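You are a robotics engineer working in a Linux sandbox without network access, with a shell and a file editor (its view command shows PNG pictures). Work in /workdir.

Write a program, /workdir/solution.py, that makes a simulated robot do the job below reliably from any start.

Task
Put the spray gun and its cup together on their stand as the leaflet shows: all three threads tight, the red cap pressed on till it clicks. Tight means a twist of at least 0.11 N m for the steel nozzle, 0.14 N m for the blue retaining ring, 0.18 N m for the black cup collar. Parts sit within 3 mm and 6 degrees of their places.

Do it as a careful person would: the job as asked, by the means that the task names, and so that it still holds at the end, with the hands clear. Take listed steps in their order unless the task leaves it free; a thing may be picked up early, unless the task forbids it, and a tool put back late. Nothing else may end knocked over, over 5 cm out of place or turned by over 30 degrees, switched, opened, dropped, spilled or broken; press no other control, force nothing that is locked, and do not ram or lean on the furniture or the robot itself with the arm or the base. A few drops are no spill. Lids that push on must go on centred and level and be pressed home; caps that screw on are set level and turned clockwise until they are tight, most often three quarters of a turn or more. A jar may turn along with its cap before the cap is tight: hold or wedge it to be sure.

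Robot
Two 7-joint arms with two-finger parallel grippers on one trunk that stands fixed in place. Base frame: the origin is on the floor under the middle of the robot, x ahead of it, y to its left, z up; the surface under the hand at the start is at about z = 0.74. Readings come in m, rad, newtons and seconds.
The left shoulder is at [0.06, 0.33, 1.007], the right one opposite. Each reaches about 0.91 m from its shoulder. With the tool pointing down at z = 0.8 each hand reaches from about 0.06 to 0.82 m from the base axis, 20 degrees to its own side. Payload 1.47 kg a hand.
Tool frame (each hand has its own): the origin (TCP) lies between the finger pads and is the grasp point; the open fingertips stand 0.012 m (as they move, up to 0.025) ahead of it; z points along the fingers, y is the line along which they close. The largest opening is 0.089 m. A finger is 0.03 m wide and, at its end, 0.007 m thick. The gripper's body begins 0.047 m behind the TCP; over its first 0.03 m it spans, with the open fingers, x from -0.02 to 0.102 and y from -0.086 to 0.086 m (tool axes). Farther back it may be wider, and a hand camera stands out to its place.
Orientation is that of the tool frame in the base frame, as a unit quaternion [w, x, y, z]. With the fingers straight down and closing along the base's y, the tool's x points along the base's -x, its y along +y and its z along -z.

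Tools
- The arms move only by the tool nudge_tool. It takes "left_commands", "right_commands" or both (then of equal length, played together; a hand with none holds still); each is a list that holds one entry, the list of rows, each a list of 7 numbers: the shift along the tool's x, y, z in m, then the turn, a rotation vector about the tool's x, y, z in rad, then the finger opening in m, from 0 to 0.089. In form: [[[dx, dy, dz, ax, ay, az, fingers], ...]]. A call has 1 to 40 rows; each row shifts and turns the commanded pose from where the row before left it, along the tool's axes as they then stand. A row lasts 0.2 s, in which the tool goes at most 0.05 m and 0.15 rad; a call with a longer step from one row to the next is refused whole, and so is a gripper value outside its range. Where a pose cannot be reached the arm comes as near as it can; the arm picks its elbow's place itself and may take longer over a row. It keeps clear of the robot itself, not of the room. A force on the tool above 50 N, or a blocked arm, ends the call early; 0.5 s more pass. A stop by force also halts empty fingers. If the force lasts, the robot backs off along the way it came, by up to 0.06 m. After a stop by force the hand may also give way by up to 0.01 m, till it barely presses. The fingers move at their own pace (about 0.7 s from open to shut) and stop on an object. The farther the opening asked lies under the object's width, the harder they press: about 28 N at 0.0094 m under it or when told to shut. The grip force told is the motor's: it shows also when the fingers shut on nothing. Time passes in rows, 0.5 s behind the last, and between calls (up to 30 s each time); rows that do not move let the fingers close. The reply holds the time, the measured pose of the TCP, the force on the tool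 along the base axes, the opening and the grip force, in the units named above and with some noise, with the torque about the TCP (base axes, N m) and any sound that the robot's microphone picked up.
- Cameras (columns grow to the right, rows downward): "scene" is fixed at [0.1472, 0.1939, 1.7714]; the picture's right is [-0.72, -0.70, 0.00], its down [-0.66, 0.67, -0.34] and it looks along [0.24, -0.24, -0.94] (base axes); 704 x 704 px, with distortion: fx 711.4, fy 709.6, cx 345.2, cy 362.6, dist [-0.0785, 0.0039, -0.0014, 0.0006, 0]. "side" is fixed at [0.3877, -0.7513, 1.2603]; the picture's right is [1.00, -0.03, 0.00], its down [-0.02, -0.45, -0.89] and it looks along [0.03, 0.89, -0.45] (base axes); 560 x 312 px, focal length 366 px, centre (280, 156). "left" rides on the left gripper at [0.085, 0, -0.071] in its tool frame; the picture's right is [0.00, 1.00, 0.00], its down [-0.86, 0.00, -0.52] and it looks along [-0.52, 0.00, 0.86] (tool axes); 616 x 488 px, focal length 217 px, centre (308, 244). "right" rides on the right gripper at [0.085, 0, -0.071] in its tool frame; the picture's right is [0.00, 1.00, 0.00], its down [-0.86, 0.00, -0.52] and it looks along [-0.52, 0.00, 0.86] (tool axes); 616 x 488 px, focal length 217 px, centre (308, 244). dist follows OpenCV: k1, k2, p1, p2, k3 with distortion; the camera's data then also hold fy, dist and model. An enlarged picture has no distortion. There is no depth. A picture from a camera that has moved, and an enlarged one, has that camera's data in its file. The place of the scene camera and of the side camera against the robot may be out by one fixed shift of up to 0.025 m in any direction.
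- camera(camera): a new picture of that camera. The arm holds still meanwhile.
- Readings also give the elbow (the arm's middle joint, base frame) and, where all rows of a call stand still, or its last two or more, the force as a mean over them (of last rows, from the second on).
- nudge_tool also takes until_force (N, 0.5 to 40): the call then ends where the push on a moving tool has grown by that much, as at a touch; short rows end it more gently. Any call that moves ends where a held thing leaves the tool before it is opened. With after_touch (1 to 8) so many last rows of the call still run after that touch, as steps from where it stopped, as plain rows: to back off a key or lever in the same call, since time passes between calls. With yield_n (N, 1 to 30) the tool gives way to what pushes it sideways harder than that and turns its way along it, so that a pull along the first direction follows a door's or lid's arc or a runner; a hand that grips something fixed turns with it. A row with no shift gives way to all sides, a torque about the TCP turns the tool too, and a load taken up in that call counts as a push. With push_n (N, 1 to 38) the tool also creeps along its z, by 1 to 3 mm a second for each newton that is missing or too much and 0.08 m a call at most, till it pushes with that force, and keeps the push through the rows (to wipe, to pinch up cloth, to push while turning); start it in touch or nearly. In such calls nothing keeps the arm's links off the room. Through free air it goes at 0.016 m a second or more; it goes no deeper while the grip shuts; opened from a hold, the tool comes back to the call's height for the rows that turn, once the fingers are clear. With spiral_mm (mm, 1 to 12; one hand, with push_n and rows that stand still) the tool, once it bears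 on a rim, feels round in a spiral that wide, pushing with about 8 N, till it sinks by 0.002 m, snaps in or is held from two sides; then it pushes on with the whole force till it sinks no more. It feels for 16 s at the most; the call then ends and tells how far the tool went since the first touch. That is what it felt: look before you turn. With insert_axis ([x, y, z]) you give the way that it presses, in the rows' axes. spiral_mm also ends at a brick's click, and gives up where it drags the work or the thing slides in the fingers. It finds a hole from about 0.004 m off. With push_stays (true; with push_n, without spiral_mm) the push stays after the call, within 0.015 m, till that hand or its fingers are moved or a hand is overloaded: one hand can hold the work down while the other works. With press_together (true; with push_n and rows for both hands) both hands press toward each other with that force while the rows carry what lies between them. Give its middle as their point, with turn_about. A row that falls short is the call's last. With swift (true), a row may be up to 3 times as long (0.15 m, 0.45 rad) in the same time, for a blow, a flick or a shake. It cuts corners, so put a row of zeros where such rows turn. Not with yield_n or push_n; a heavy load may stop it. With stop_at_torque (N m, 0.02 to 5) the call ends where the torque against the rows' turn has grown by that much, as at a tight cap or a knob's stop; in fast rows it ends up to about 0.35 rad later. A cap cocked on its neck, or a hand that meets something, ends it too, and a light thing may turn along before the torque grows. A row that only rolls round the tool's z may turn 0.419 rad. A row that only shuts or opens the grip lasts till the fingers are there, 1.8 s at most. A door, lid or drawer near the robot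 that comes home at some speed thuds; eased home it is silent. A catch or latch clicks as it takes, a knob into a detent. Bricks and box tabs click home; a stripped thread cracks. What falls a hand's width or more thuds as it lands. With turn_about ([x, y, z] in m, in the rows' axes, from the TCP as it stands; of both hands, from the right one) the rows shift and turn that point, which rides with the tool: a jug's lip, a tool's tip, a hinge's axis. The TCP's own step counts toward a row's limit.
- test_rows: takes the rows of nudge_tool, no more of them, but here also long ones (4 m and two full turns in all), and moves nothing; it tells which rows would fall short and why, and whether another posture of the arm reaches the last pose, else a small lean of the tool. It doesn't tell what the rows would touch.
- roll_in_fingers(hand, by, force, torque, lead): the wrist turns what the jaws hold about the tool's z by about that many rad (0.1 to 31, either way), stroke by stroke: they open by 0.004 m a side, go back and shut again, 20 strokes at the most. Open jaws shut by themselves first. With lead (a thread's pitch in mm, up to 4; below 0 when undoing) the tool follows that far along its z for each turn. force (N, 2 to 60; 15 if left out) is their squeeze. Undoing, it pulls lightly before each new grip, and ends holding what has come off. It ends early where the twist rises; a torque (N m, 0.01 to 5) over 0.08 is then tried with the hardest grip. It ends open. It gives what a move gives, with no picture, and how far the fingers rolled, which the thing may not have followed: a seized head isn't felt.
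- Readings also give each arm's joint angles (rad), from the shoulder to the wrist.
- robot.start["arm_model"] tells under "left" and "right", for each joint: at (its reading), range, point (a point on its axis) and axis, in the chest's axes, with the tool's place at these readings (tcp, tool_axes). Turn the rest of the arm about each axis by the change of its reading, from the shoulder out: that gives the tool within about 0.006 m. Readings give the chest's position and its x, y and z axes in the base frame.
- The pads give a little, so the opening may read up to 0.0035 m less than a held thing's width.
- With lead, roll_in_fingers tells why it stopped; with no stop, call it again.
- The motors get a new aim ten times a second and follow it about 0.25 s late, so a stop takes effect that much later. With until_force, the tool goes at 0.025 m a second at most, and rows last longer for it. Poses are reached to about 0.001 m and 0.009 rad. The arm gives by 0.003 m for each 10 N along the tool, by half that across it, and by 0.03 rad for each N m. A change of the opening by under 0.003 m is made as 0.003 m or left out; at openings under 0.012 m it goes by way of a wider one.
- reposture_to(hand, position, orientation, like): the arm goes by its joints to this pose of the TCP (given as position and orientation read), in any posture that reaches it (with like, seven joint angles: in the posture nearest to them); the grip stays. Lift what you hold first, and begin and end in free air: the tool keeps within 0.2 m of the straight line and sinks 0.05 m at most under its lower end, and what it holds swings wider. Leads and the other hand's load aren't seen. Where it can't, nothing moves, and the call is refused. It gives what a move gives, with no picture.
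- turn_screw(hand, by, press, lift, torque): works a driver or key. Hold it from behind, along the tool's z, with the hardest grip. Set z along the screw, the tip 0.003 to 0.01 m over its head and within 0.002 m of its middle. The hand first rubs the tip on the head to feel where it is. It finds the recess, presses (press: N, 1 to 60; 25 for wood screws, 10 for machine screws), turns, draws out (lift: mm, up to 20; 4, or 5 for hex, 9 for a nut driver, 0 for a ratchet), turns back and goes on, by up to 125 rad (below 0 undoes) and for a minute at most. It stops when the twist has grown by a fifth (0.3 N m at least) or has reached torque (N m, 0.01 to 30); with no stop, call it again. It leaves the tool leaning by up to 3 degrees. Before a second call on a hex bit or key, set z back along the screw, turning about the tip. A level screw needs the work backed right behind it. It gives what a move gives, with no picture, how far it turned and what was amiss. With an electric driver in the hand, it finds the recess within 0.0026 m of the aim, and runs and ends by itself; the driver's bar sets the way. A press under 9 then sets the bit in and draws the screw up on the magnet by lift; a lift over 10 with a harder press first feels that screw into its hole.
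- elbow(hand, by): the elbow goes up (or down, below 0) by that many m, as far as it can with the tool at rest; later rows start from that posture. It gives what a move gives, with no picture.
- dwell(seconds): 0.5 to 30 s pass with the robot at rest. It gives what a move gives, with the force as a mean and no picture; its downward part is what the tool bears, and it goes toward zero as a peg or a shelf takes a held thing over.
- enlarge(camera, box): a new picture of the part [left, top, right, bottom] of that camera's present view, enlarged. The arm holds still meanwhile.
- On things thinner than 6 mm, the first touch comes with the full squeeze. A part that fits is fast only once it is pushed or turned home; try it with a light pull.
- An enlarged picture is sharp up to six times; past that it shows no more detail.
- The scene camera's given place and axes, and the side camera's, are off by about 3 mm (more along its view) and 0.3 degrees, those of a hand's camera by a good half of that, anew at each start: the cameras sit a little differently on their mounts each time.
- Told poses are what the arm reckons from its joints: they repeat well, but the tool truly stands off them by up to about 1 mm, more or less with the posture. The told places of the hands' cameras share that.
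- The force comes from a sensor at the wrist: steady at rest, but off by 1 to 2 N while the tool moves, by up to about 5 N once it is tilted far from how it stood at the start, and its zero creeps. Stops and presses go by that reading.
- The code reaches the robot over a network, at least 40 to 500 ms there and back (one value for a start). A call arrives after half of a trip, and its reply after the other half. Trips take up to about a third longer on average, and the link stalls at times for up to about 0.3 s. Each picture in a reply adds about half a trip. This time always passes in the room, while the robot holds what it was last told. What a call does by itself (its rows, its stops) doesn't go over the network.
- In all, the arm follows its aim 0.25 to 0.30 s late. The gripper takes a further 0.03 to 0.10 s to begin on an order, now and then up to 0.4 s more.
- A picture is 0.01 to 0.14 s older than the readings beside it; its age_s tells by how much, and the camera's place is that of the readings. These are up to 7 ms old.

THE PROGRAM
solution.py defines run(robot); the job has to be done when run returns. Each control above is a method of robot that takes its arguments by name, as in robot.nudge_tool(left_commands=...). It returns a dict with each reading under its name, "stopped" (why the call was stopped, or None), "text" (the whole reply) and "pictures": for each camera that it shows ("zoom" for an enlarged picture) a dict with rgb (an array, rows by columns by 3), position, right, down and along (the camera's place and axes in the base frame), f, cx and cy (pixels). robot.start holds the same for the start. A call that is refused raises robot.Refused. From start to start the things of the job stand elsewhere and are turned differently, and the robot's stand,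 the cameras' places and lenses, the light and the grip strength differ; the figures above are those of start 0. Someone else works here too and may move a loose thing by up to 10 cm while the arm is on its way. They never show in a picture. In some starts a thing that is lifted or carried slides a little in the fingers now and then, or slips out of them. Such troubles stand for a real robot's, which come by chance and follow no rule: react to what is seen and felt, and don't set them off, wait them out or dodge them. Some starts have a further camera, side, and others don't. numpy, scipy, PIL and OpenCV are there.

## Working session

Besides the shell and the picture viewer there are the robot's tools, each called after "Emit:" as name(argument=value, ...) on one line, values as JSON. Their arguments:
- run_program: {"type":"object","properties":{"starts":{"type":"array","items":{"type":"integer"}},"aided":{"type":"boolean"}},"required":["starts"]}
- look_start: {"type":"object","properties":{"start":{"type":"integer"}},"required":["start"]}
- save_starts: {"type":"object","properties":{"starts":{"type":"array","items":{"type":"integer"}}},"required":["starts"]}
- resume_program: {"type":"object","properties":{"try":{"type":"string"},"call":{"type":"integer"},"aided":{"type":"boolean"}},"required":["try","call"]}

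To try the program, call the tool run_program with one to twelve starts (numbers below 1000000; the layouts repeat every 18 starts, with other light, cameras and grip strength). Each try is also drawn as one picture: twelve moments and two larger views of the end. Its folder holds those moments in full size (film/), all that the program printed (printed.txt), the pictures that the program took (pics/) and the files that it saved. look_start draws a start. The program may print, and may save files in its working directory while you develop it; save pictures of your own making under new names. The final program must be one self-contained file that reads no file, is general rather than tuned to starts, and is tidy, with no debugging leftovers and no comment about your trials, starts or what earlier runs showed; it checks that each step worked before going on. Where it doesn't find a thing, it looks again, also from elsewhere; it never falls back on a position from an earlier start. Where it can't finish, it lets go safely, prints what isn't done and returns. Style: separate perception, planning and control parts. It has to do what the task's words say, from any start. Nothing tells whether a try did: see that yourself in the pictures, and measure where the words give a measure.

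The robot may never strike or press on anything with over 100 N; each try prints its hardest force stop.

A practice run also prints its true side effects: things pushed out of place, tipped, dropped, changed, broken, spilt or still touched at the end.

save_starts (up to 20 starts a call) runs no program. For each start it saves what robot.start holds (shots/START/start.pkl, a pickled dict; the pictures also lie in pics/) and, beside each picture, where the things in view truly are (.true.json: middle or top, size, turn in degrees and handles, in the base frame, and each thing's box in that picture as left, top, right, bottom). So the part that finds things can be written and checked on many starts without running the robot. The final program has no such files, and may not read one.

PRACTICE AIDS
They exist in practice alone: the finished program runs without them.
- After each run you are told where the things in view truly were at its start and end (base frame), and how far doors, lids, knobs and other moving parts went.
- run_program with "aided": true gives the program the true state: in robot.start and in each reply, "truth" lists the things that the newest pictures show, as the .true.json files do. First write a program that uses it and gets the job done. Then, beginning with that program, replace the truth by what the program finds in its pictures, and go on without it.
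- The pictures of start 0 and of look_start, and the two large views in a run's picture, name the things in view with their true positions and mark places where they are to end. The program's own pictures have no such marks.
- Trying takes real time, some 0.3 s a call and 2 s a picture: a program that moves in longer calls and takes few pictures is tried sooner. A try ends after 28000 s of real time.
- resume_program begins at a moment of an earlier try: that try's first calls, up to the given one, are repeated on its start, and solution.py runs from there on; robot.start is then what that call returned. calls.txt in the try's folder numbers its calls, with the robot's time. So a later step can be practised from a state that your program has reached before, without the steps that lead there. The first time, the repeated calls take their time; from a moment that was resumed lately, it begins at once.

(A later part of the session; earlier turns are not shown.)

```bash
cd /workdir && cat src/d_survey.py src/d_tipped.py src/e_bench.py
```

```text
# =============================================================================
# Perception: finding the things on the bench
# =============================================================================

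BENCH_AREA = np.array([[0.24, -0.42], [0.96, 0.54]])
WOOD = np.array([150.0, 125.0, 95.0])


class Overview(View):
    """Overlapping enlargements from one place, joined and balanced so that the bench has a standard colour."""

    def __init__(self, tiles):
        focal = tiles[0].focal
        corners = np.array([(np.array([0 * t.size, t.size]) - t.centre) * focal / t.focal for t in tiles])
        centre, size = -corners[:, 0].min(axis=0), np.ptp(corners.reshape(-1, 2), axis=0).astype(int)
        canvas = np.full((size[1], size[0], 3), np.nan, np.float32)
        rays = (np.stack(np.meshgrid(*map(np.arange, size)), -1) + 0.5 - centre) / focal
        for tile in tiles:
            pixels = rays * tile.focal + tile.centre
            covered = ((pixels > 0) & (pixels < tile.size)).all(axis=-1)
            colours, before = sample(tile.rgb.astype(np.float32), pixels[covered]), canvas[covered]
            shared = ~np.isnan(before[:, 0])
            if shared.any():
                colours *= np.median((before[shared] + 1) / (colours[shared] + 1), axis=0)
            canvas[covered] = np.where(shared[:, None], before, colours)
        picture = {**tiles[0].picture, "rgb": np.nan_to_num(canvas), "f": focal, "cx": centre[0], "cy": centre[1]}
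        super().__init__(picture, tiles[0].tool, tiles[0].opening, np.zeros(6))
        self.camera = tiles[0].camera
        middle = grid_over(np.array([[0.38, -0.28], [0.68, 0.40]]), 5 * MM, BENCH).reshape(-1, 3)
        self.rgb *= WOOD / np.median(sample(self.rgb, self.project(middle[self.shows(middle)])), axis=0)
        red, green, blue = cv2.split(np.log((cv2.GaussianBlur(self.rgb, (0, 0), 1) + 8) / (WOOD + 8)))
        self.tints = np.stack([(red + green + blue) / 3, red - green, green - blue], -1).astype(np.float32)

    def tints_at(self, points):
        """Colours against wood at points in space; zero where the picture does not show them."""
        flat = points.reshape(-1, 3)
        return (sample(self.tints, self.project(flat)) * self.shows(flat)[:, None]).reshape(points.shape)

    def colour_misfit(self, part, feet):
        """How unlike the part's colour the picture is, if the part stood at these feet."""
        inside = feet[..., None, :] + part.shape.inner_points(24)
        return part.colour_misfit(sample(self.tints, self.project(inside)).mean(axis=-2))

    def likely_places(self, part, stand, covered, count=3):
        """Where colour and edges suggest that the part stands, outside the covered pixels; best first."""
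        coarse = 3 * MM
        middles = stand.outward(grid_over(BENCH_TOP, coarse, BENCH + part.perch + part.shape.height / 2)).reshape(-1, 3)
        feet = middles[sample(covered, self.project(middles)) < 0.5] - part.middle
        feet = feet[norm(self.tints_at(feet + part.shape.inner_points(1))[:, 1:]) > 0.04]
        misfits = self.colour_misfit(part, feet)
        feet, misfits = feet[misfits < 9], misfits[misfits < 9]
        fine = grid_over(np.array([[-1, -1], [1, 1]]) * coarse / 4, coarse / 2, 0).reshape(-1, 3)
        cells = np.floor(feet[:, :2] / 0.06) @ [1, 1000]
        places, scores = [np.zeros((0, 3))], [np.zeros(0)]
        for cell in np.unique(cells):
            middle = feet[cells == cell].mean(axis=0)
            places.append((feet[cells == cell][:, None] + fine).reshape(-1, 3))
            scores.append(edge_scores(self, part.shape, Pose(middle), places[-1] - middle, coarse / 2)
                          - np.repeat(misfits[cells == cell], len(fine)) / 60)
        places, scores, best = np.concatenate(places), np.concatenate(scores), []
        while len(best) < count and len(scores) and scores.max() > 0.05:
            best.append(places[np.argmax(scores)])
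            apart = norm(places - best[-1]) > part.shape.radius + 4 * MM
            places, scores = places[apart], scores[apart]
        return best


def find_plate(overviews):
    """The middle and the heading (up to a half turn) of the stand's grey plate."""
    step = 3 * MM
    points = grid_over(BENCH_AREA, step, PLATE)
    grey = np.mean([np.clip(-view.tints_at(points)[..., 2] / 0.1, 0, 1) for view in overviews], axis=0) ** 2
    offsets = grid_over(np.array([[-55, -55], [55, 55]]) * step, step, 0)
    best = (-np.inf,)
    for angle in np.radians(np.arange(0, 180, 3)):
        outside = (np.abs(offsets @ turn(UP * angle))[..., :2] - STAND_HALF_SIZE).max(axis=-1)
        inner, outer = (outside < 0) & (outside > -0.015), (outside > 0) & (outside < 0.012)
        score = cv2.filter2D(grey, -1, inner / inner.sum() - outer / outer.sum())
        best = max(best, (score.max(), angle, np.argmax(score)))
    return points.reshape(-1, 3)[best[2]], best[1]


def find_stand(overviews):
    """The stand's frame: on the floor under the gun's axis, with x towards the cup's seat."""
    middle, angle = find_plate(overviews)
    fits = []
    for towards_seat in (angle, angle + np.pi):
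        guess = Pose(middle - STAND_MIDDLE * heading(towards_seat), turn(UP * towards_seat))
        fits += [locate([view], GUN_HEAD, guess.at_height(NECK), 0.012) for view in overviews]
    best = max(fits, key=lambda fit: fit.support)
    return best.pose.at_height(0) if best.support > 0.5 else None


def calibrate(views, gun, seat):
    """A camera's error on its mount and the places of the gun and the seat, from views all round them.

    The places are roughly known; each view comes with the shape to look for. Returns None unless the views agree.
    """
    def places(values):
        neck = gun + [*values[6:8], 0]
        return {GUN_HEAD: neck, CUP_SEAT: neck + SEAT_FROM_GUN * heading(bearing + values[8]) + UP * (seat - gun)}

    def misfit(values):
        gaps = [np.cross(ray, view.corrected(values[:6]).inward(places(values)[shape])) for view, shape, ray in rays]
        return np.concatenate([np.ravel(gaps) / (0.3 * MM), values[:3] / 0.004, values[3:6] / 0.006])

    values, bearing = np.zeros(9), np.arctan2(*(seat - gun)[1::-1])
    for reach, loss in ((0.010, "soft_l1"), (0.003, "soft_l1"), (0.002, "cauchy")):
        rays = []
        for view, shape in views:
            view.camera = view.corrected(values[:6])
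            fit = locate([view], shape, Pose(places(values)[shape]), reach)
            if fit.support > 0.35:
                rays.append((view, shape, unit(view.camera.inward(fit.pose.origin))))
        if min(sum(shape is sought for _, shape, _ in rays) for sought in (GUN_HEAD, CUP_SEAT)) < 3:
            return None
        values = least_squares(misfit, values, x_scale=MM, loss=loss).x
    agreed = np.median(norm(misfit(values)[:-6].reshape(-1, 3))) < 1.5
    return (values[:6], list(places(values).values())) if agreed else None


def rated(overview, part, pose):
    """The fit of a part close to a pose; a support of 1 stands for a usual, clear sight."""
    pose = search([overview], part.shape, pose, 2 * MM)
    edges = support([overview], part.shape, pose) / part.clarity
    return Fit(pose, max(edges - overview.colour_misfit(part, pose.origin) / 50, 0))


def sightings(overviews, part, stand, covered):
    """Poses at which the overviews seem to show a part."""
    fits = []
    for finder in overviews:
        for place in finder.likely_places(part, stand, covered[finder]):
            first = rated(finder, part, Pose(place))
            if first.support < 0.6:
                continue
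            ray = first.pose.origin + UP * part.shape.height / 2 - finder.camera.origin
            options = []
            on_plate = (np.abs(stand.inward(place)[:2] - [STAND_MIDDLE, 0]) < STAND_HALF_SIZE + 0.01).all()
            for rise in {0.0, -part.perch, (PLATE - BENCH) * on_plate - part.perch}:
                pose = first.pose.shifted(ray * rise / ray[2])
                second = max([rated(view, part, pose).support for view in overviews if view is not finder], default=0)
                options.append(Fit(pose, 0.7 * first.support + 0.3 * max(second, 0.4) - 0.04 * (rise != 0)))
            fits.append(max(options, key=lambda fit: fit.support))
    return fits


def find_parts(overviews, parts, stand, bodies, ruled_out):
    """Poses of those parts that the overviews show beside the known bodies; plain ones are sought first."""
    found, bodies = {}, list(bodies)
    for part in sorted(parts, key=lambda part: -np.hypot(*part.colour[1:]) * part.shape.radius):
        covered = {view: view.outlines(bodies, 0) for view in overviews}
        fits = [fit for fit in sightings(overviews, part, stand, covered) if not ruled_out(part, fit.pose.origin)]
        best = max(fits, key=lambda fit: fit.support, default=None)
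        if best and best.support > 0.63:
            found[part] = best.pose
            bodies.append(best.pose.outward(part.shape.rims()))
    return found


def find_sheets(overviews, stand, bodies):
    """Points on whatever is made of paper or card, taken to lean back like the leaflet."""
    step = 6 * MM
    points = stand.outward(grid_over(BENCH_TOP + [[0, -0.10], [0.05, 0]], step, BENCH))
    paper = np.zeros(points.shape[:2], np.uint8)
    for view in overviews:
        bright, red, yellow = np.moveaxis(view.tints_at(points), -1, 0)
        pale = (bright > -0.1) & (yellow < -0.06) & (red > -0.2) & (sample(view.outlines(bodies), view.project(points)) == 0)
        _, labels, statistics, _ = cv2.connectedComponentsWithStats(pale.astype(np.uint8))
        paper |= pale & (statistics[labels, 2:4].max(axis=-1) * step > 0.15)
    count, labels = cv2.connectedComponents(paper)
    sheets = []
    for label in range(1, count):
        sheet = np.zeros_like(paper)
        cv2.fillConvexPoly(sheet, cv2.convexHull(cv2.findNonZero((labels == label).astype(np.uint8))), 1)
        heights = np.minimum(2 * step * cv2.distanceTransform(sheet, cv2.DIST_L2, 5), 0.26)
        sheets.append((points + UP * heights[..., None])[sheet > 0])
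    return sheets


def find_clutter(overviews, stand, bodies):
    """Points on top of the low things that are neither bare bench nor one of the known bodies."""
    points = stand.outward(grid_over(BENCH_TOP, 3 * MM, BENCH + 0.012))
    bare = strange = np.zeros(points.shape[:2], bool)
    for view in overviews:
        odd = norm(view.tints_at(points)[..., 1:]) > 0.08
        bare = bare | (~odd & view.shows(points.reshape(-1, 3)).reshape(odd.shape))
        strange = strange | (odd & (sample(view.outlines(bodies, 5), view.project(points)) == 0))
    solid = cv2.morphologyEx((strange & ~bare).astype(np.uint8), cv2.MORPH_OPEN, np.ones((4, 4), np.uint8))
    return points[solid > 0] + UP * 0.004


def measure_part(views, part, guess, reach, heights, others):
    """The fit of an upright part in the last of some close views, or None; the parallax picks one of the heights."""
    pose = search(views[-1:], part.shape, guess, reach, others)
    if len(views) > 1:
        ray = pose.origin + part.middle - views[-1].camera.origin
        fits = [refine(views, part.shape, pose.shifted(ray * (z - pose.origin[2]) / ray[2]), others=others) for z in heights]
        pose = max(fits, key=lambda fit: fit.support).pose
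    fit = refine(views[-1:], part.shape, pose, others=others)
    return fit if fit.support > 0.5 * part.clarity else None


def height_on_axis(view, part, place, others):
    """By how much a part on a known axis stands above its place, and the support for that."""
    rises = np.arange(-4, 2000 * (part.entry - part.rest + 0.012)) * MM / 2
    play = grid_over(np.array([[-0.5, -0.5], [0.5, 0.5]]) * MM, 0.5 * MM, 0).reshape(-1, 3)
    best = Fit(place, 0.0)
    for band in np.array_split(rises, len(rises) // 10):
        middle = place.shifted(UP * band.mean())
        shifts = (play + (band - band.mean())[:, None, None] * UP).reshape(-1, 3)
        pose = middle.shifted(shifts[np.argmax(edge_scores(view, part.shape, middle, shifts, 0.4 * MM, others))])
        best = max(best, Fit(pose, support([view], part.shape, pose, others)), key=lambda fit: fit.support)
    return best.pose.origin[2] - place.origin[2], best.support


def horn_heading(views, cap):
    """The direction (up to a half turn) in which the air cap's two horns lie."""
    starts = np.concatenate([HORN_TOP, HORN_TOP * [-1, -1, 1]])
    ends = np.roll(starts.reshape(2, 4, 3), 1, axis=1).reshape(8, 3)
    points = starts + np.linspace(0.1, 0.9, 7)[:, None, None] * (ends - starts)
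    play = grid_over(np.array([[-1, -1], [1, 1]]) * MM, 0.2 * MM, 0).reshape(-1, 1, 1, 3)

    def score(view, pose):
        along = unit(view.project(pose.outward(ends)) - view.project(pose.outward(starts)))
        blur = np.clip(0.3 * MM * view.pixels_per_metre(cap.origin), 1, 4)
        scores = view.edge_score(view.project(pose.outward(points) + play), along[:, ::-1] * [-1, 1], blur)
        return scores.mean(axis=(1, 2)).max()

    angles = np.radians(np.arange(0, 180, 0.5))
    return max(angles, key=lambda angle: sum(score(view, Pose(cap.origin, turn(UP * angle))) for view in views))


# =============================================================================
# Perception: parts that have fallen
# =============================================================================

TINT_STEP = 2 * MM
LEVELS = BENCH + np.array([0, 0.008, 0.016])        # the bench, the stand's plate and the decks of the parts block


def bench_tints(overviews, stand, bodies):
    """A grid over the bench, and each overview's colours there; NaN where the hand or a body is in the way."""
    points = stand.outward(grid_over(BENCH_TOP, TINT_STEP, BENCH + 0.008))
    layers = []
    for view in overviews:
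        tints = view.tints_at(points)
        hidden = (tints == 0).all(axis=-1) | (sample(view.outlines(bodies), view.project(points)) > 0)
        layers.append(np.where(hidden[..., None], np.nan, tints))
    return points, np.array(layers)


def new_things(points, tints, former_tints, part, last_place):
    """Places where something has turned up that may be a lost part; the likeliest first."""
    known = np.nan_to_num([*former_tints, 0 * former_tints[0]])
    change = np.min([norm((tints - np.roll(layer, shift, (0, 1))) / [0.3, 0.07, 0.07]) for layer in known
                     for shift in ((0, 0), (1, 0), (-1, 0), (0, 1), (0, -1))], axis=0)
    evidence = np.clip(change - 0.6, 0, 1) / (1 + part.colour_misfit(tints) / 30)
    seen = np.isfinite(evidence).sum(axis=0)
    score = cv2.GaussianBlur(np.nansum(evidence, axis=0) / (1 + seen / 2), (0, 0), 0.4 * part.size / TINT_STEP)
    score /= 1 + norm((points - last_place)[..., :2]) / 0.3
    places = []
    while score.max() > 0.05:
        places.append(points.reshape(-1, 3)[np.argmax(score)])
        score[norm(points - places[-1]) < part.size + 0.015] = 0
    return places


def fit_anyhow(views, part, point, reach, others):
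    """The pose of a part that lies near a point in any attitude, from close views; None if they do not show it.

    It is the pose that explains the most edges, with a liking for those that rest low and on a known level.
    """
    shape = COILS if part is SPRING else part.shape
    edge_length = np.pi * shape.outline[:, 0].sum() + 2 * shape.height

    def total(scores, axis):
        return np.maximum(scores, -0.25).sum(axis)

    def best_shifted(middle, axes, shifts, step):
        pose, grain = Pose(middle - axes @ part.middle, axes), 0.6 * MM if part is SPRING else step
        matched = np.mean([edge_scores(view, shape, pose, shifts, grain, others, total) for view in views], axis=0)
        lowest = pose.origin[2] - shape.hang(axes)
        gaps = np.abs(lowest + shifts[:, 2:] - LEVELS).min(axis=1)
        scores = (matched * max(2 * grain, shape.radius / 8) / edge_length
                  - 0.1 * (middle[2] - lowest) / part.size - 10 * np.clip(gaps - step, 0, 4 * MM))
        return Fit(pose.shifted(shifts[np.argmax(scores)]), scores.max())

    def polished(fit, step):
        cube = np.array(list(product((-step, 0, step), repeat=3)))
        turns = [turn(way / part.size) for way in cube[cube[:, 2] == 0]]
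        for _ in range(3):
            fit = max((best_shifted(fit.pose.outward(part.middle), fit.pose.axes @ more, cube, step) for more in turns),
                      key=lambda fit: fit.support)
        return fit

    step, fits = min(part.size / 10, shape.radius / 2), []
    square = np.array([[-reach, -reach], [reach, reach]])
    shifts = np.concatenate([grid_over(square, step, rise).reshape(-1, 3) for rise in LEVELS - BENCH])
    for index, tilt in enumerate(np.arccos(np.linspace(1, 0, 300) if part.reversible else np.linspace(1, -1, 600))):
        axes = leaning(index * GOLDEN_ANGLE, tilt)
        fits.append(best_shifted(np.append(point[:2], BENCH + shape.hang(axes) + axes[2] @ part.middle), axes, shifts, step))
    for count in (20, 6, 3):
        fits.sort(key=lambda fit: -fit.support)
        unlike = [fit for index, fit in enumerate(fits)
                  if all(fit.pose.axes[:, 2] @ better.pose.axes[:, 2] < 0.97 for better in fits[:index])]
        step = max(step / 2, 0.5 * MM)
        fits = [polished(fit, step) for fit in unlike[:count]]
    best = max(fits, key=lambda fit: fit.support)
    if best.support < 0.2 or support(views, part.shape, best.pose, others) < 0.38 * part.clarity:
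        return None
    gap = min(best.pose.origin[2] - part.shape.hang(best.pose.axes) - LEVELS, key=abs)
    return best.pose.shifted(-UP * gap * (abs(gap) < 2 * MM))


# =============================================================================
# What is known of the bench
# =============================================================================

class Bench:
    """Where the stand, the parts and everything else that may be in the way are."""

    def __init__(self, stand):
        self.stand = stand
        self.loose = {}
        self.fitted = []
        self.block = None
        self.sheets, self.clutter = [], np.zeros((0, 3))
        self.grid = self.tints = self.first_tints = None
        self.searched = {part: [] for part in LEAFLET_ORDER}        # places where a close look did not show a part

    @property
    def stand_heading(self):
        return np.arctan2(*self.stand.axes[1::-1, 0])

    def home(self, name):
        return self.stand.outward([0, 0, NECK] if name == "gun" else [SEAT_FROM_GUN, 0, PLATE])

    def place_of(self, part):
        return Pose(self.home(part.home) + UP * part.rest)

    def is_on_stand(self, part):
        """Is the part fitted, or does it at least sit over its place?"""
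        over = part in self.loose and norm((self.loose[part].origin - self.home(part.home))[:2]) < 0.005
        return over or part in self.fitted

    def solids(self, without=None):
        """The round things, as (shape, pose) pairs."""
        return ([(GUN_HEAD, Pose(self.home("gun"))), (CUP_SEAT, Pose(self.home("seat")))]
                + [(part.shape, self.place_of(part)) for part in self.fitted if part is not without]
                + [(part.shape, pose) for part, pose in self.loose.items() if part is not without])

    def solids_near(self, point, without=None, distance=0.09):
        return [(shape, pose) for shape, pose in self.solids(without) if norm((pose.origin - point)[:2]) < distance]

    def bodies(self, without=None):
        """The stand and the parts as convex bodies, the stand's plate first."""
        return ([self.stand.outward(box_points(box)) for box in STAND_BOXES]
                + [pose.outward(shape.rims()) for shape, pose in self.solids(without)])

    def obstacles(self, without=None):
        """Points on top of all that stands on the bench."""
        low = [self.clutter]
        if self.block:
            beside = (np.abs(self.block.inward(self.clutter)[:, :2] - [0.005, 0]) > [0.085, 0.03]).any(axis=1)
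            low = [self.clutter[beside]] + [self.block.outward(box_points(box)) for box in BLOCK_BOXES]
        return np.concatenate(self.bodies(without) + self.sheets + low)

    def surface_at(self, point):
        """The height of the bench, the stand's plate or the parts block at a point."""
        tops = [high[2] for frame, boxes in ((self.stand, STAND_BOXES[:1]), (self.block, BLOCK_BOXES)) if frame
                for low, high in boxes if ((low < frame.inward(point)) & (frame.inward(point) < high))[:2].all()]
        return max(tops, default=BENCH)

    def top_at(self, home):
        """The height of what has been put together at the gun or in the seat."""
        return max(pose.origin[2] + shape.height for shape, pose in self.solids_near(self.home(home), distance=2 * MM))

    def survey(self, overviews, parts):
        """Find these parts and all else that stands about; a hidden part keeps its last place."""
        last_seen = {part: self.loose.pop(part) for part in parts if part in self.loose
                     and all(rated(view, part, self.loose[part]).support < 0.7 for view in overviews)}
        printed = [sheet * [1, 1, 0] + UP * BENCH for sheet in find_sheets(overviews, self.stand, self.bodies())]
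        for ignored in (printed, []):
            missing = [part for part in parts if part not in self.loose]
            self.loose.update(find_parts(overviews, missing, self.stand, self.bodies()[1:] + ignored, self.ruled_out))
        self.loose = {**last_seen, **self.loose}
        self.sheets = find_sheets(overviews, self.stand, self.bodies())
        self.clutter = find_clutter(overviews, self.stand, self.bodies())
        tall = [body for body in self.bodies() if body[:, 2].max() > PLATE + 0.015]
        low = [pose.outward(part.shape.rims()) for part, pose in self.loose.items()]
        self.grid, self.tints = bench_tints(overviews, self.stand, tall + low)
        if self.first_tints is None:
            self.first_tints = self.tints
        if NEEDLE in self.loose and GASKET in self.loose:
            way = self.loose[GASKET].origin - self.loose[NEEDLE].origin
            if abs(norm(way) - 0.056) < 0.006:
                self.block = Pose(self.loose[NEEDLE].origin * [1, 1, 0], turn(UP * np.arctan2(way[1], way[0])))

    def ruled_out(self, part, point):
        return any(norm((point - place)[:2]) < 0.012 for place in self.searched[part])

    def places_to_search(self, part, last_place):
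        """The likeliest places where something has turned up that may be a lost part."""
        places = new_things(self.grid, self.tints, self.first_tints, part, last_place)
        return ([place for place in places if not self.ruled_out(part, place)] or places)[:3]

    def standing(self, part, point):
        """The pose of a part that stands with its foot about at a point."""
        level = min(self.surface_at(point), BENCH + part.perch, key=lambda z: abs(z - point[2]))
        return Pose(point).at_height(level if abs(level - point[2]) < 3 * MM else point[2])

    def forget_clutter(self, point, radius):
        self.clutter = self.clutter[norm((self.clutter - point)[:, :2]) > radius]
```

```bash
cd /workdir && cat src/g_reach.py src/h_grasp.py src/i_righting.py
```

```text
# =============================================================================
# Planning: what an arm can reach
# =============================================================================

WIDE_OPEN = 0.089
STEEP_LEAN = 0.6


def tool_axes(camera_heading, lean=np.zeros(3)):
    """A hand that points down with its camera towards a heading, then leant by a rotation vector."""
    return turn(lean) @ turn(UP * (camera_heading - np.pi)) @ TOOL_DOWN


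def heading_and_lean(axes):
    axis = np.cross(-UP, axes[:, 2])
    lean = unit(axis) * np.arctan2(norm(axis), -axes[2, 2])
    camera_side = turn(-lean) @ axes[:, 0]
    return np.arctan2(camera_side[1], camera_side[0]), lean


class Reach:
    """An arm's workspace. Its wrist's roll runs from 0 to 2 pi; at both ends the camera faces the shoulder."""

    ROLL_MARGIN = 0.4

    def __init__(self, side, model, chest):
        joints = np.array(model["point"])
        self.side = side
        self.shoulder = joints[0] + chest
        self.span = norm(joints[3] - joints[0]) + norm(joints[4] - joints[3]) - 0.012
        wrist = (np.array(model["tool_axes"]) @ (joints[4] - model["tcp"]))
        self.wrist_back, self.wrist_aside = abs(wrist[2]), norm(wrist[:2])

    def bearing(self, point):
        return np.arctan2(*(point - self.shoulder)[1::-1])

    def spare(self, pose):
        """How much farther the arm could stretch at this pose."""
        way = pose.inward(self.shoulder) + [0, 0, self.wrist_back]
        return self.span - np.hypot(norm(way[:2]) - self.wrist_aside, way[2])

    def drawn_in(self, pose):
        """The pose, drawn level towards the shoulder as far as needed to be in reach."""
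        for _ in range(3):
            pose = pose.shifted(heading(self.bearing(pose.origin)) * min(self.spare(pose), 0))
        return pose

    def roll_of(self, pose):
        return (self.bearing(pose.origin) + np.pi - heading_and_lean(pose.axes)[0]) % (2 * np.pi)

    def roll_towards(self, goal, present):
        """The roll at a goal; just past the nominal end of the range, the wrist stays on its present side."""
        roll = self.roll_of(goal)
        near = present + wrap(roll - present)
        return near if -0.15 < near < 2 * np.pi + 0.15 else roll

    def pose(self, point, roll, lean=np.zeros(3)):
        return Pose(point, tool_axes(self.bearing(np.asarray(point)) + np.pi - roll, lean))

    def posture(self, pose):
        """Joint angles near to those that reach a pose with the elbow up."""
        sign = 1 if self.side == "right" else -1
        roll = self.roll_of(pose)
        return [sign * self.bearing(pose.origin), 0, 0, 1.6, 0, 1.4 + pose.tilt * np.cos(roll), sign * (roll - np.pi)]

    def between(self, start, start_roll, goal, step):
        """Poses on the straight line from one pose to the next, a row apart."""
        goal_roll = self.roll_towards(goal, start_roll)
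        start_lean, goal_lean = heading_and_lean(start.axes)[1], heading_and_lean(goal.axes)[1]
        swing = self.bearing(goal.origin) - self.bearing(start.origin) - (goal_roll - start_roll)
        count = int(max(norm(goal.origin - start.origin) / step,
                        (abs(swing) + norm(goal_lean - start_lean)) / 0.12)) + 1
        first = heading_and_lean(start.axes)[0]
        return [Pose(start.origin + share * (goal.origin - start.origin),
                     tool_axes(first + share * swing, start_lean + share * (goal_lean - start_lean)))
                for share in np.arange(1, count + 1) / count]


# =============================================================================
# Planning: how to take a part and how to put it down
# =============================================================================

TRAVEL = 0.932          # nothing that is carried hangs lower than this
FINGER_GAP = 0.005
PAD_HALF_WIDTH = 0.015
SQUEEZE = 0.006         # by which the fingers are asked to close on a part
ROLLS = np.linspace(Reach.ROLL_MARGIN, 2 * np.pi - Reach.ROLL_MARGIN, 25)


def clearance(tool, boxes, obstacles):
    """The least distance of the obstacles from boxes that are brought in along the tool's axis."""
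    points = tool.inward(obstacles)[:, None]
    outside = np.maximum(np.maximum(boxes[:, 0] - [0, 0, 1] - points, points - boxes[:, 1]), 0)
    return float(norm(outside).min(initial=1.0))


def nearby(obstacles, point, above):
    """The obstacles that a hand working at a point could meet."""
    distance, height = norm((obstacles - point)[:, :2]), obstacles[:, 2] - point[2]
    return obstacles[(obstacles[:, 2] > above) & (distance < np.clip(0.075 + 3 * height, 0.075, 0.2))]


@dataclass
class Grasp:
    """A hand's way to a part that stands upright: from the gate by the near pose to the pose that holds it."""

    reach: Reach
    axes: np.ndarray
    aside: float            # of the part's axis from the middle of the pads
    part: Part
    tips: float             # height of the fingertips over the part's foot

    @property
    def lean(self):
        return Pose(np.zeros(3), self.axes).tilt

    @property
    def opening(self):
        return self.part.width + 2 * FINGER_GAP

    @property
    def pad_height(self):
        """Height of the pads' ends over the foot, at the part's axis; their low corners must clear what is below."""
        slope = self.axes[2, 0]
        return max(self.tips, min(self.tips, self.part.ledge) + self.aside * slope + PAD_HALF_WIDTH * abs(slope))

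    def holding(self, foot):
        in_hand = [self.aside, 0, fingertip_lead(self.part.width)]
        return Pose(foot + UP * self.pad_height - self.axes @ in_hand, self.axes)

    def near(self, foot):
        rise = self.part.shape.height - self.tips + 0.016
        return self.holding(foot).shifted(-self.axes[:, 2] * rise)

    def gate(self, foot):
        return self.reach.drawn_in(self.holding(foot).shifted(-self.axes[:, 2] * (TRAVEL - foot[2]) / np.cos(self.lean)))

    def room(self, foot, obstacles):
        """How far the hand, and the part on its way up, stay from the obstacles."""
        hand = np.concatenate([hand_boxes(self.opening), hand_boxes(self.part.width)[:2]])
        near, gate = self.near(foot), self.gate(foot)
        gaps = [clearance(self.holding(foot), hand, obstacles)]
        if self.lean > 0 or norm((gate.origin - near.origin)[:2]) > MM:
            load = self.holding(foot).inward(foot) + np.array([[-1, -1, -1], [1, 1, 0]]) * self.part.shape.radius
            gaps += [clearance(near.shifted(share * (gate.origin - near.origin)), np.append(hand, [load], 0), obstacles)
                     for share in (0.2, 0.4, 0.6)]
        return min(gaps)


def plan_grasp(part, foot, home, obstacles, reaches, rolls, upright_only=False):
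    """The best way to take a part that stands at a foot; None if there is none.

    Best is an upright hand that also reaches the part's home, then room to spare, then little turning of the wrist.
    """
    perched = part.perch > 0 and abs(foot[2] - BENCH - part.perch) < MM
    tips = part.tips if perched else max(part.tips, -0.4 * MM)
    obstacles = nearby(obstacles, foot, foot[2] + (tips - 2 * MM if tips < -MM else 2 * MM))
    serves = [reach.spare(reach.pose(home + UP * (part.entry + part.tips + 0.045), np.pi)) > 0 for reach in reaches]
    best, least = None, np.inf
    for lean in np.radians([0] if upright_only else [0, 7, -7, 14, -14, 21, -21, 28, -28]):
        for aside in (0, 0.005, -0.005, -0.012 * np.sign(lean))[:4 if lean else 1 if part.twist else 3]:
            for reach, present, served in zip(reaches, rolls, serves):
                for roll in ROLLS if served or not upright_only else ():
                    upright = reach.pose(foot, roll).axes
                    grasp = Grasp(reach, turn(upright[:, 1] * lean) @ upright, aside, part, tips)
                    cost = (6 * (lean != 0 or not served) + 8 * abs(lean) + 200 * abs(aside)
                            + 0.15 * abs(roll - present) + 6 * norm((foot - reach.shoulder)[:2]))
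                    if cost + 1.5 >= least or grasp.pad_height > part.grip_top - 1.6 * MM:
                        continue
                    if min(reach.spare(grasp.holding(foot)), reach.spare(grasp.near(foot))) < 0:
                        continue
                    room = grasp.room(foot, obstacles)
                    cost += 0.03 / np.clip(room, MM / 10, 0.02)
                    if room > 2.5 * MM and cost < least:
                        best, least = grasp, cost
    return best


def plan_placing(part, held, foot, obstacles, reach, present, rise, sweep=0.0, headings=np.arange(0, 6.28, 0.2)):
    """The pose in which to bring a part (held at a pose in the hand) down by a rise to a foot; None if there is none.

    The hand must also be free to turn it on, clockwise, through a sweep.
    """
    obstacles = nearby(obstacles[norm((obstacles - foot)[:, :2]) > 0.033], foot, foot[2])
    hand, best, least = hand_boxes(part.width + 2 * FINGER_GAP), None, np.inf
    for angle in headings:
        poses = [Pose(foot, turn(UP * (angle - more))) for more in np.arange(0, sweep + 0.1, 0.2)]
        tools = [pose * held.inverse() for pose in poses]
        roll = reach.roll_of(tools[0])
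        if ROLLS[0] <= roll <= ROLLS[-1] - sweep and reach.spare(tools[0].shifted(UP * rise)) > 0:
            room = min(clearance(tool, hand, obstacles) for tool in tools)
            cost = 0.15 * abs(roll - present) + 0.03 / np.clip(room, MM / 10, 0.02) + 5 * tools[0].tilt
            if room > 2.5 * MM and cost < least:
                best, least = poses[0], cost
    return best


def free_spots(part, bench, reach):
    """Places on the bench that an arm reaches with an upright hand, the roomiest first."""
    spots = bench.stand.outward(grid_over(BENCH_TOP + [[0.06], [-0.06]], 0.02, BENCH)).reshape(-1, 3)
    spots = spots[(norm((spots - reach.shoulder)[:, :2]) < 0.68) & (spots[:, 0] > 0.32)]
    room = cKDTree(bench.obstacles(part)[:, :2]).query(spots[:, :2])[0] - part.size
    order = np.argsort(0.05 * norm(spots - bench.home(part.home)) - np.minimum(room, 0.05))
    return spots[order][room[order] > 0.015]


def plan_cup_hold(stand, seat):
    """The hand's pose that holds the cup by its wall: across the stand, from the robot's side, nearly level."""
    across = stand.axes[:, 1] * np.sign(stand.axes[:, 1] @ seat)
    upright = tool_axes(np.arctan2(across[1], across[0]))
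    axes = turn(upright[:, 1] * np.radians(70)) @ upright
    return Pose(seat + UP * 0.034 - axes[:, 2] * 0.017, axes)


def plan_collar_hold(cup_hold, collar, turned):
    """The other hand's pose on the collar, leaning away from the hand at the cup and turned clockwise by an angle."""
    upright = tool_axes(heading_and_lean(cup_hold.axes)[0] - turned)
    axes = turn(upright[:, 1] * np.radians(-15)) @ upright
    return Pose(collar + UP * (COLLAR.tips + 0.003) - axes[:, 2] * fingertip_lead(COLLAR.width), axes)


# =============================================================================
# Planning: how to stand a fallen part up again
# =============================================================================

FOREARM_BOX = np.array([[(-0.050, -0.055, -0.330), (0.050, 0.055, -0.230)]])


@dataclass
class Release:
    """How a hand lets go of a part over a level surface."""

    lean: float             # of the hand, towards its camera's side
    height: float           # of the TCP over the surface
    opening: float
    stands: bool            # or else it is left lying on its side
    cost: float


@dataclass
class Pinch:
    """A hold on a part in any attitude."""

    held: Pose              # the part's pose in the tool's frame
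    width: float
    cost: float

    @property
    def opening(self):
        return self.width + 0.008


def hand_depth(openings, ups):
    """How far the hand reaches below the TCP, against each of some upward directions; its body gets a margin."""
    depths = [(-box_corners(hand_boxes(opening)) @ np.transpose(ups)).max(axis=1) for opening in openings]
    return np.max([np.maximum(depth.max(axis=0), depth[4:].max(axis=0, initial=0) + 0.004) for depth in depths], axis=0)


@lru_cache(maxsize=None)
def leans_and_depths(width):
    """The leans at which a hand may let go, the upward direction in its frame at each, and its depth."""
    leans = np.radians(np.arange(-35, 81))
    ups = np.stack([np.sin(leans), 0 * leans, -np.cos(leans)], 1)
    return leans, ups, hand_depth([width, width + 2 * FINGER_GAP], ups) + 0.5 * MM


def plan_release(part, held, width):
    """The best lean for setting down a part that is held at a pose: so that it stands or, failing that, lies."""
    leans, ups, hand_depths = leans_and_depths(round(width, 4))
    cosines = ups @ held.axes[:, 2]
    tilts = np.arccos(np.clip(np.abs(cosines) if part.reversible else cosines, -1, 1))
    depths = (part.shape.outline @ [np.sqrt(np.maximum(1 - cosines ** 2, 0)), -cosines]).max(axis=0) - ups @ held.origin
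    drops = np.maximum(hand_depths - depths, 0)
    risks = tilts / part.tipping_angle + drops / (2 * part.shape.radius)
    costs = np.where(risks < 0.8, 4 * risks, 5 + 3 * np.abs(tilts - np.pi / 2) + drops / 0.01) + 0.5 * np.abs(leans)
    best = np.argmin(costs)
    opening = min(max(width, 2 * part.shape.radius) + 2 * FINGER_GAP, WIDE_OPEN)
    return Release(leans[best], max(depths[best], hand_depths[best]), opening, risks[best] < 0.8, costs[best])


@lru_cache(maxsize=None)
def pinches(part):
    """The sound holds on a part, across its axis or by its ends; those that serve best to stand it up come first."""
    def inset(points):
        return np.minimum(PAD_HALF_WIDTH - np.abs(points[..., 0]), -points[..., 2])

    def add(held, width, bite):
        if bite > 2.4 * MM and 0.008 < width < WIDE_OPEN - 0.008:
            held = held.shifted([0, 0, fingertip_lead(width)])
            found.append(Pinch(held, width, plan_release(part, held, width).cost + 0.006 / bite))

    found, skin = [], part.shape.skin(1500)
    radii, heights = part.shape.profile[:, ::10].reshape(-1, 2).T
    axis, length = heights[:, None] * UP, part.shape.height + part.horns
    for aside, depth in product(np.arange(-24, 25, 2) * MM, np.arange(-14, 22, 1.5) * MM):
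        middle = np.array([aside, 0, -depth])
        for angle in np.radians(np.arange(0, 360, 7.5)):
            held = Pose(middle, turn([0, angle, 0])) * Pose(-part.middle)
            radius = np.abs(skin[inset(held.outward(skin)) > -1.5 * MM, 1]).max(initial=0)
            widest = np.abs(radii - radius - 0.1 * MM) < 0.2 * MM
            add(held, 2 * radius, inset(held.outward(axis[widest])).max(initial=0))
        for angle in (np.pi / 2, -np.pi / 2):
            add(Pose(middle, turn([angle, 0, 0])) * Pose(-UP * length / 2), length, inset(middle))
    return sorted(found, key=lambda pinch: pinch.cost)


def way_up(tool):
    """The steepest direction in which the fingers can leave what stands between them."""
    return unit(UP - tool.axes[:, 1] * tool.axes[2, 1])


def headroom(tool, boxes, obstacles, least=0.0):
    """The least distance of the obstacles from boxes on the tool as it comes down; the search ends below least."""
    room = 1.0
    for rise in (0, 0.007, 0.015, 0.03, 0.06, 0.10, 0.15):
        room = min(room, clearance(tool.shifted(way_up(tool) * rise), boxes, obstacles))
        if room < least:
            break
    return room


def plan_pinch(part, pose, obstacles, reaches):
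    """The best hold on a fallen part, as (reach, the tool's pose, pinch); None if there is none."""
    floor, middle = pose.origin[2] - part.shape.hang(pose.axes), pose.outward(part.middle)
    obstacles = nearby(obstacles, np.append(middle[:2], floor), floor + 2 * MM)
    axes = [pose.axes[:, 2], -pose.axes[:, 2]] if part.reversible else [pose.axes[:, 2]]
    frames = np.array([leaning(np.arctan2(y, x), np.arccos(np.clip(z, -1, 1))) @ turn(UP * spin)
                       for x, y, z in axes for spin in np.radians(np.arange(0, 360, 15))])
    best, least = None, np.inf
    for pinch in pinches(part):
        if pinch.cost + 0.5 > least:
            break
        ups = frames[:, 2] @ pinch.held.axes.T
        usable = (ups[:, 2] < -np.cos(np.radians(42))) & (np.abs(ups[:, 1]) < np.sin(np.radians(32)))
        if not usable.any():
            continue
        for frame, up, depth in zip(frames[usable], ups[usable], hand_depth([pinch.width], ups[usable])):
            tool = Pose(middle - frame @ part.middle, frame) * pinch.held.inverse()
            if tool.origin[2] - depth < floor + 0.3 * MM:
                continue
            for reach in reaches:
                cost = pinch.cost + tool.tilt ** 2 + 3 * abs(up[1]) + 2 * norm((middle - reach.shoulder)[:2])
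                in_reach = min(reach.spare(tool), reach.spare(tool.shifted(UP * 0.04))) > 0
                if cost + 0.5 < least and in_reach and ROLLS[0] < reach.roll_of(tool) < ROLLS[-1]:
                    room = headroom(tool, hand_boxes(pinch.opening), obstacles, 1.5 * MM)
                    cost += 0.005 / np.clip(room, MM / 10, 0.01)
                    if room > 1.5 * MM and cost < least:
                        best, least = (reach, tool, pinch), cost
    return best


def plan_setting_down(part, held, release, spot, obstacles, reach, present):
    """The tool's pose that lets go of a part at a spot on the bench; None if there is none.

    A hand that leans far has to point away from its shoulder, and its wrist must not come close to that.
    """
    boxes = np.concatenate([hand_boxes(release.opening), FOREARM_BOX])
    obstacles = obstacles[norm((obstacles - spot)[:, :2]) < 0.4]
    steep = release.lean > STEEP_LEAN
    for roll in np.pi + np.array([0, -0.25, 0.25]) if steep else sorted(ROLLS, key=lambda roll: abs(roll - present)):
        upright = reach.pose(spot, roll).axes
        axes = turn(upright[:, 1] * release.lean) @ upright
        tool = Pose(spot - axes @ held.outward(part.middle), axes).at_height(BENCH + release.height)
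        wrist = tool.outward([0, 0, -reach.wrist_back])
        if (norm((wrist - reach.shoulder)[:2]) > 0.28 and reach.spare(tool.shifted(UP * 0.04)) > 0
                and headroom(tool, boxes, obstacles, 0.008) > 0.008):
            return tool
    return None
```

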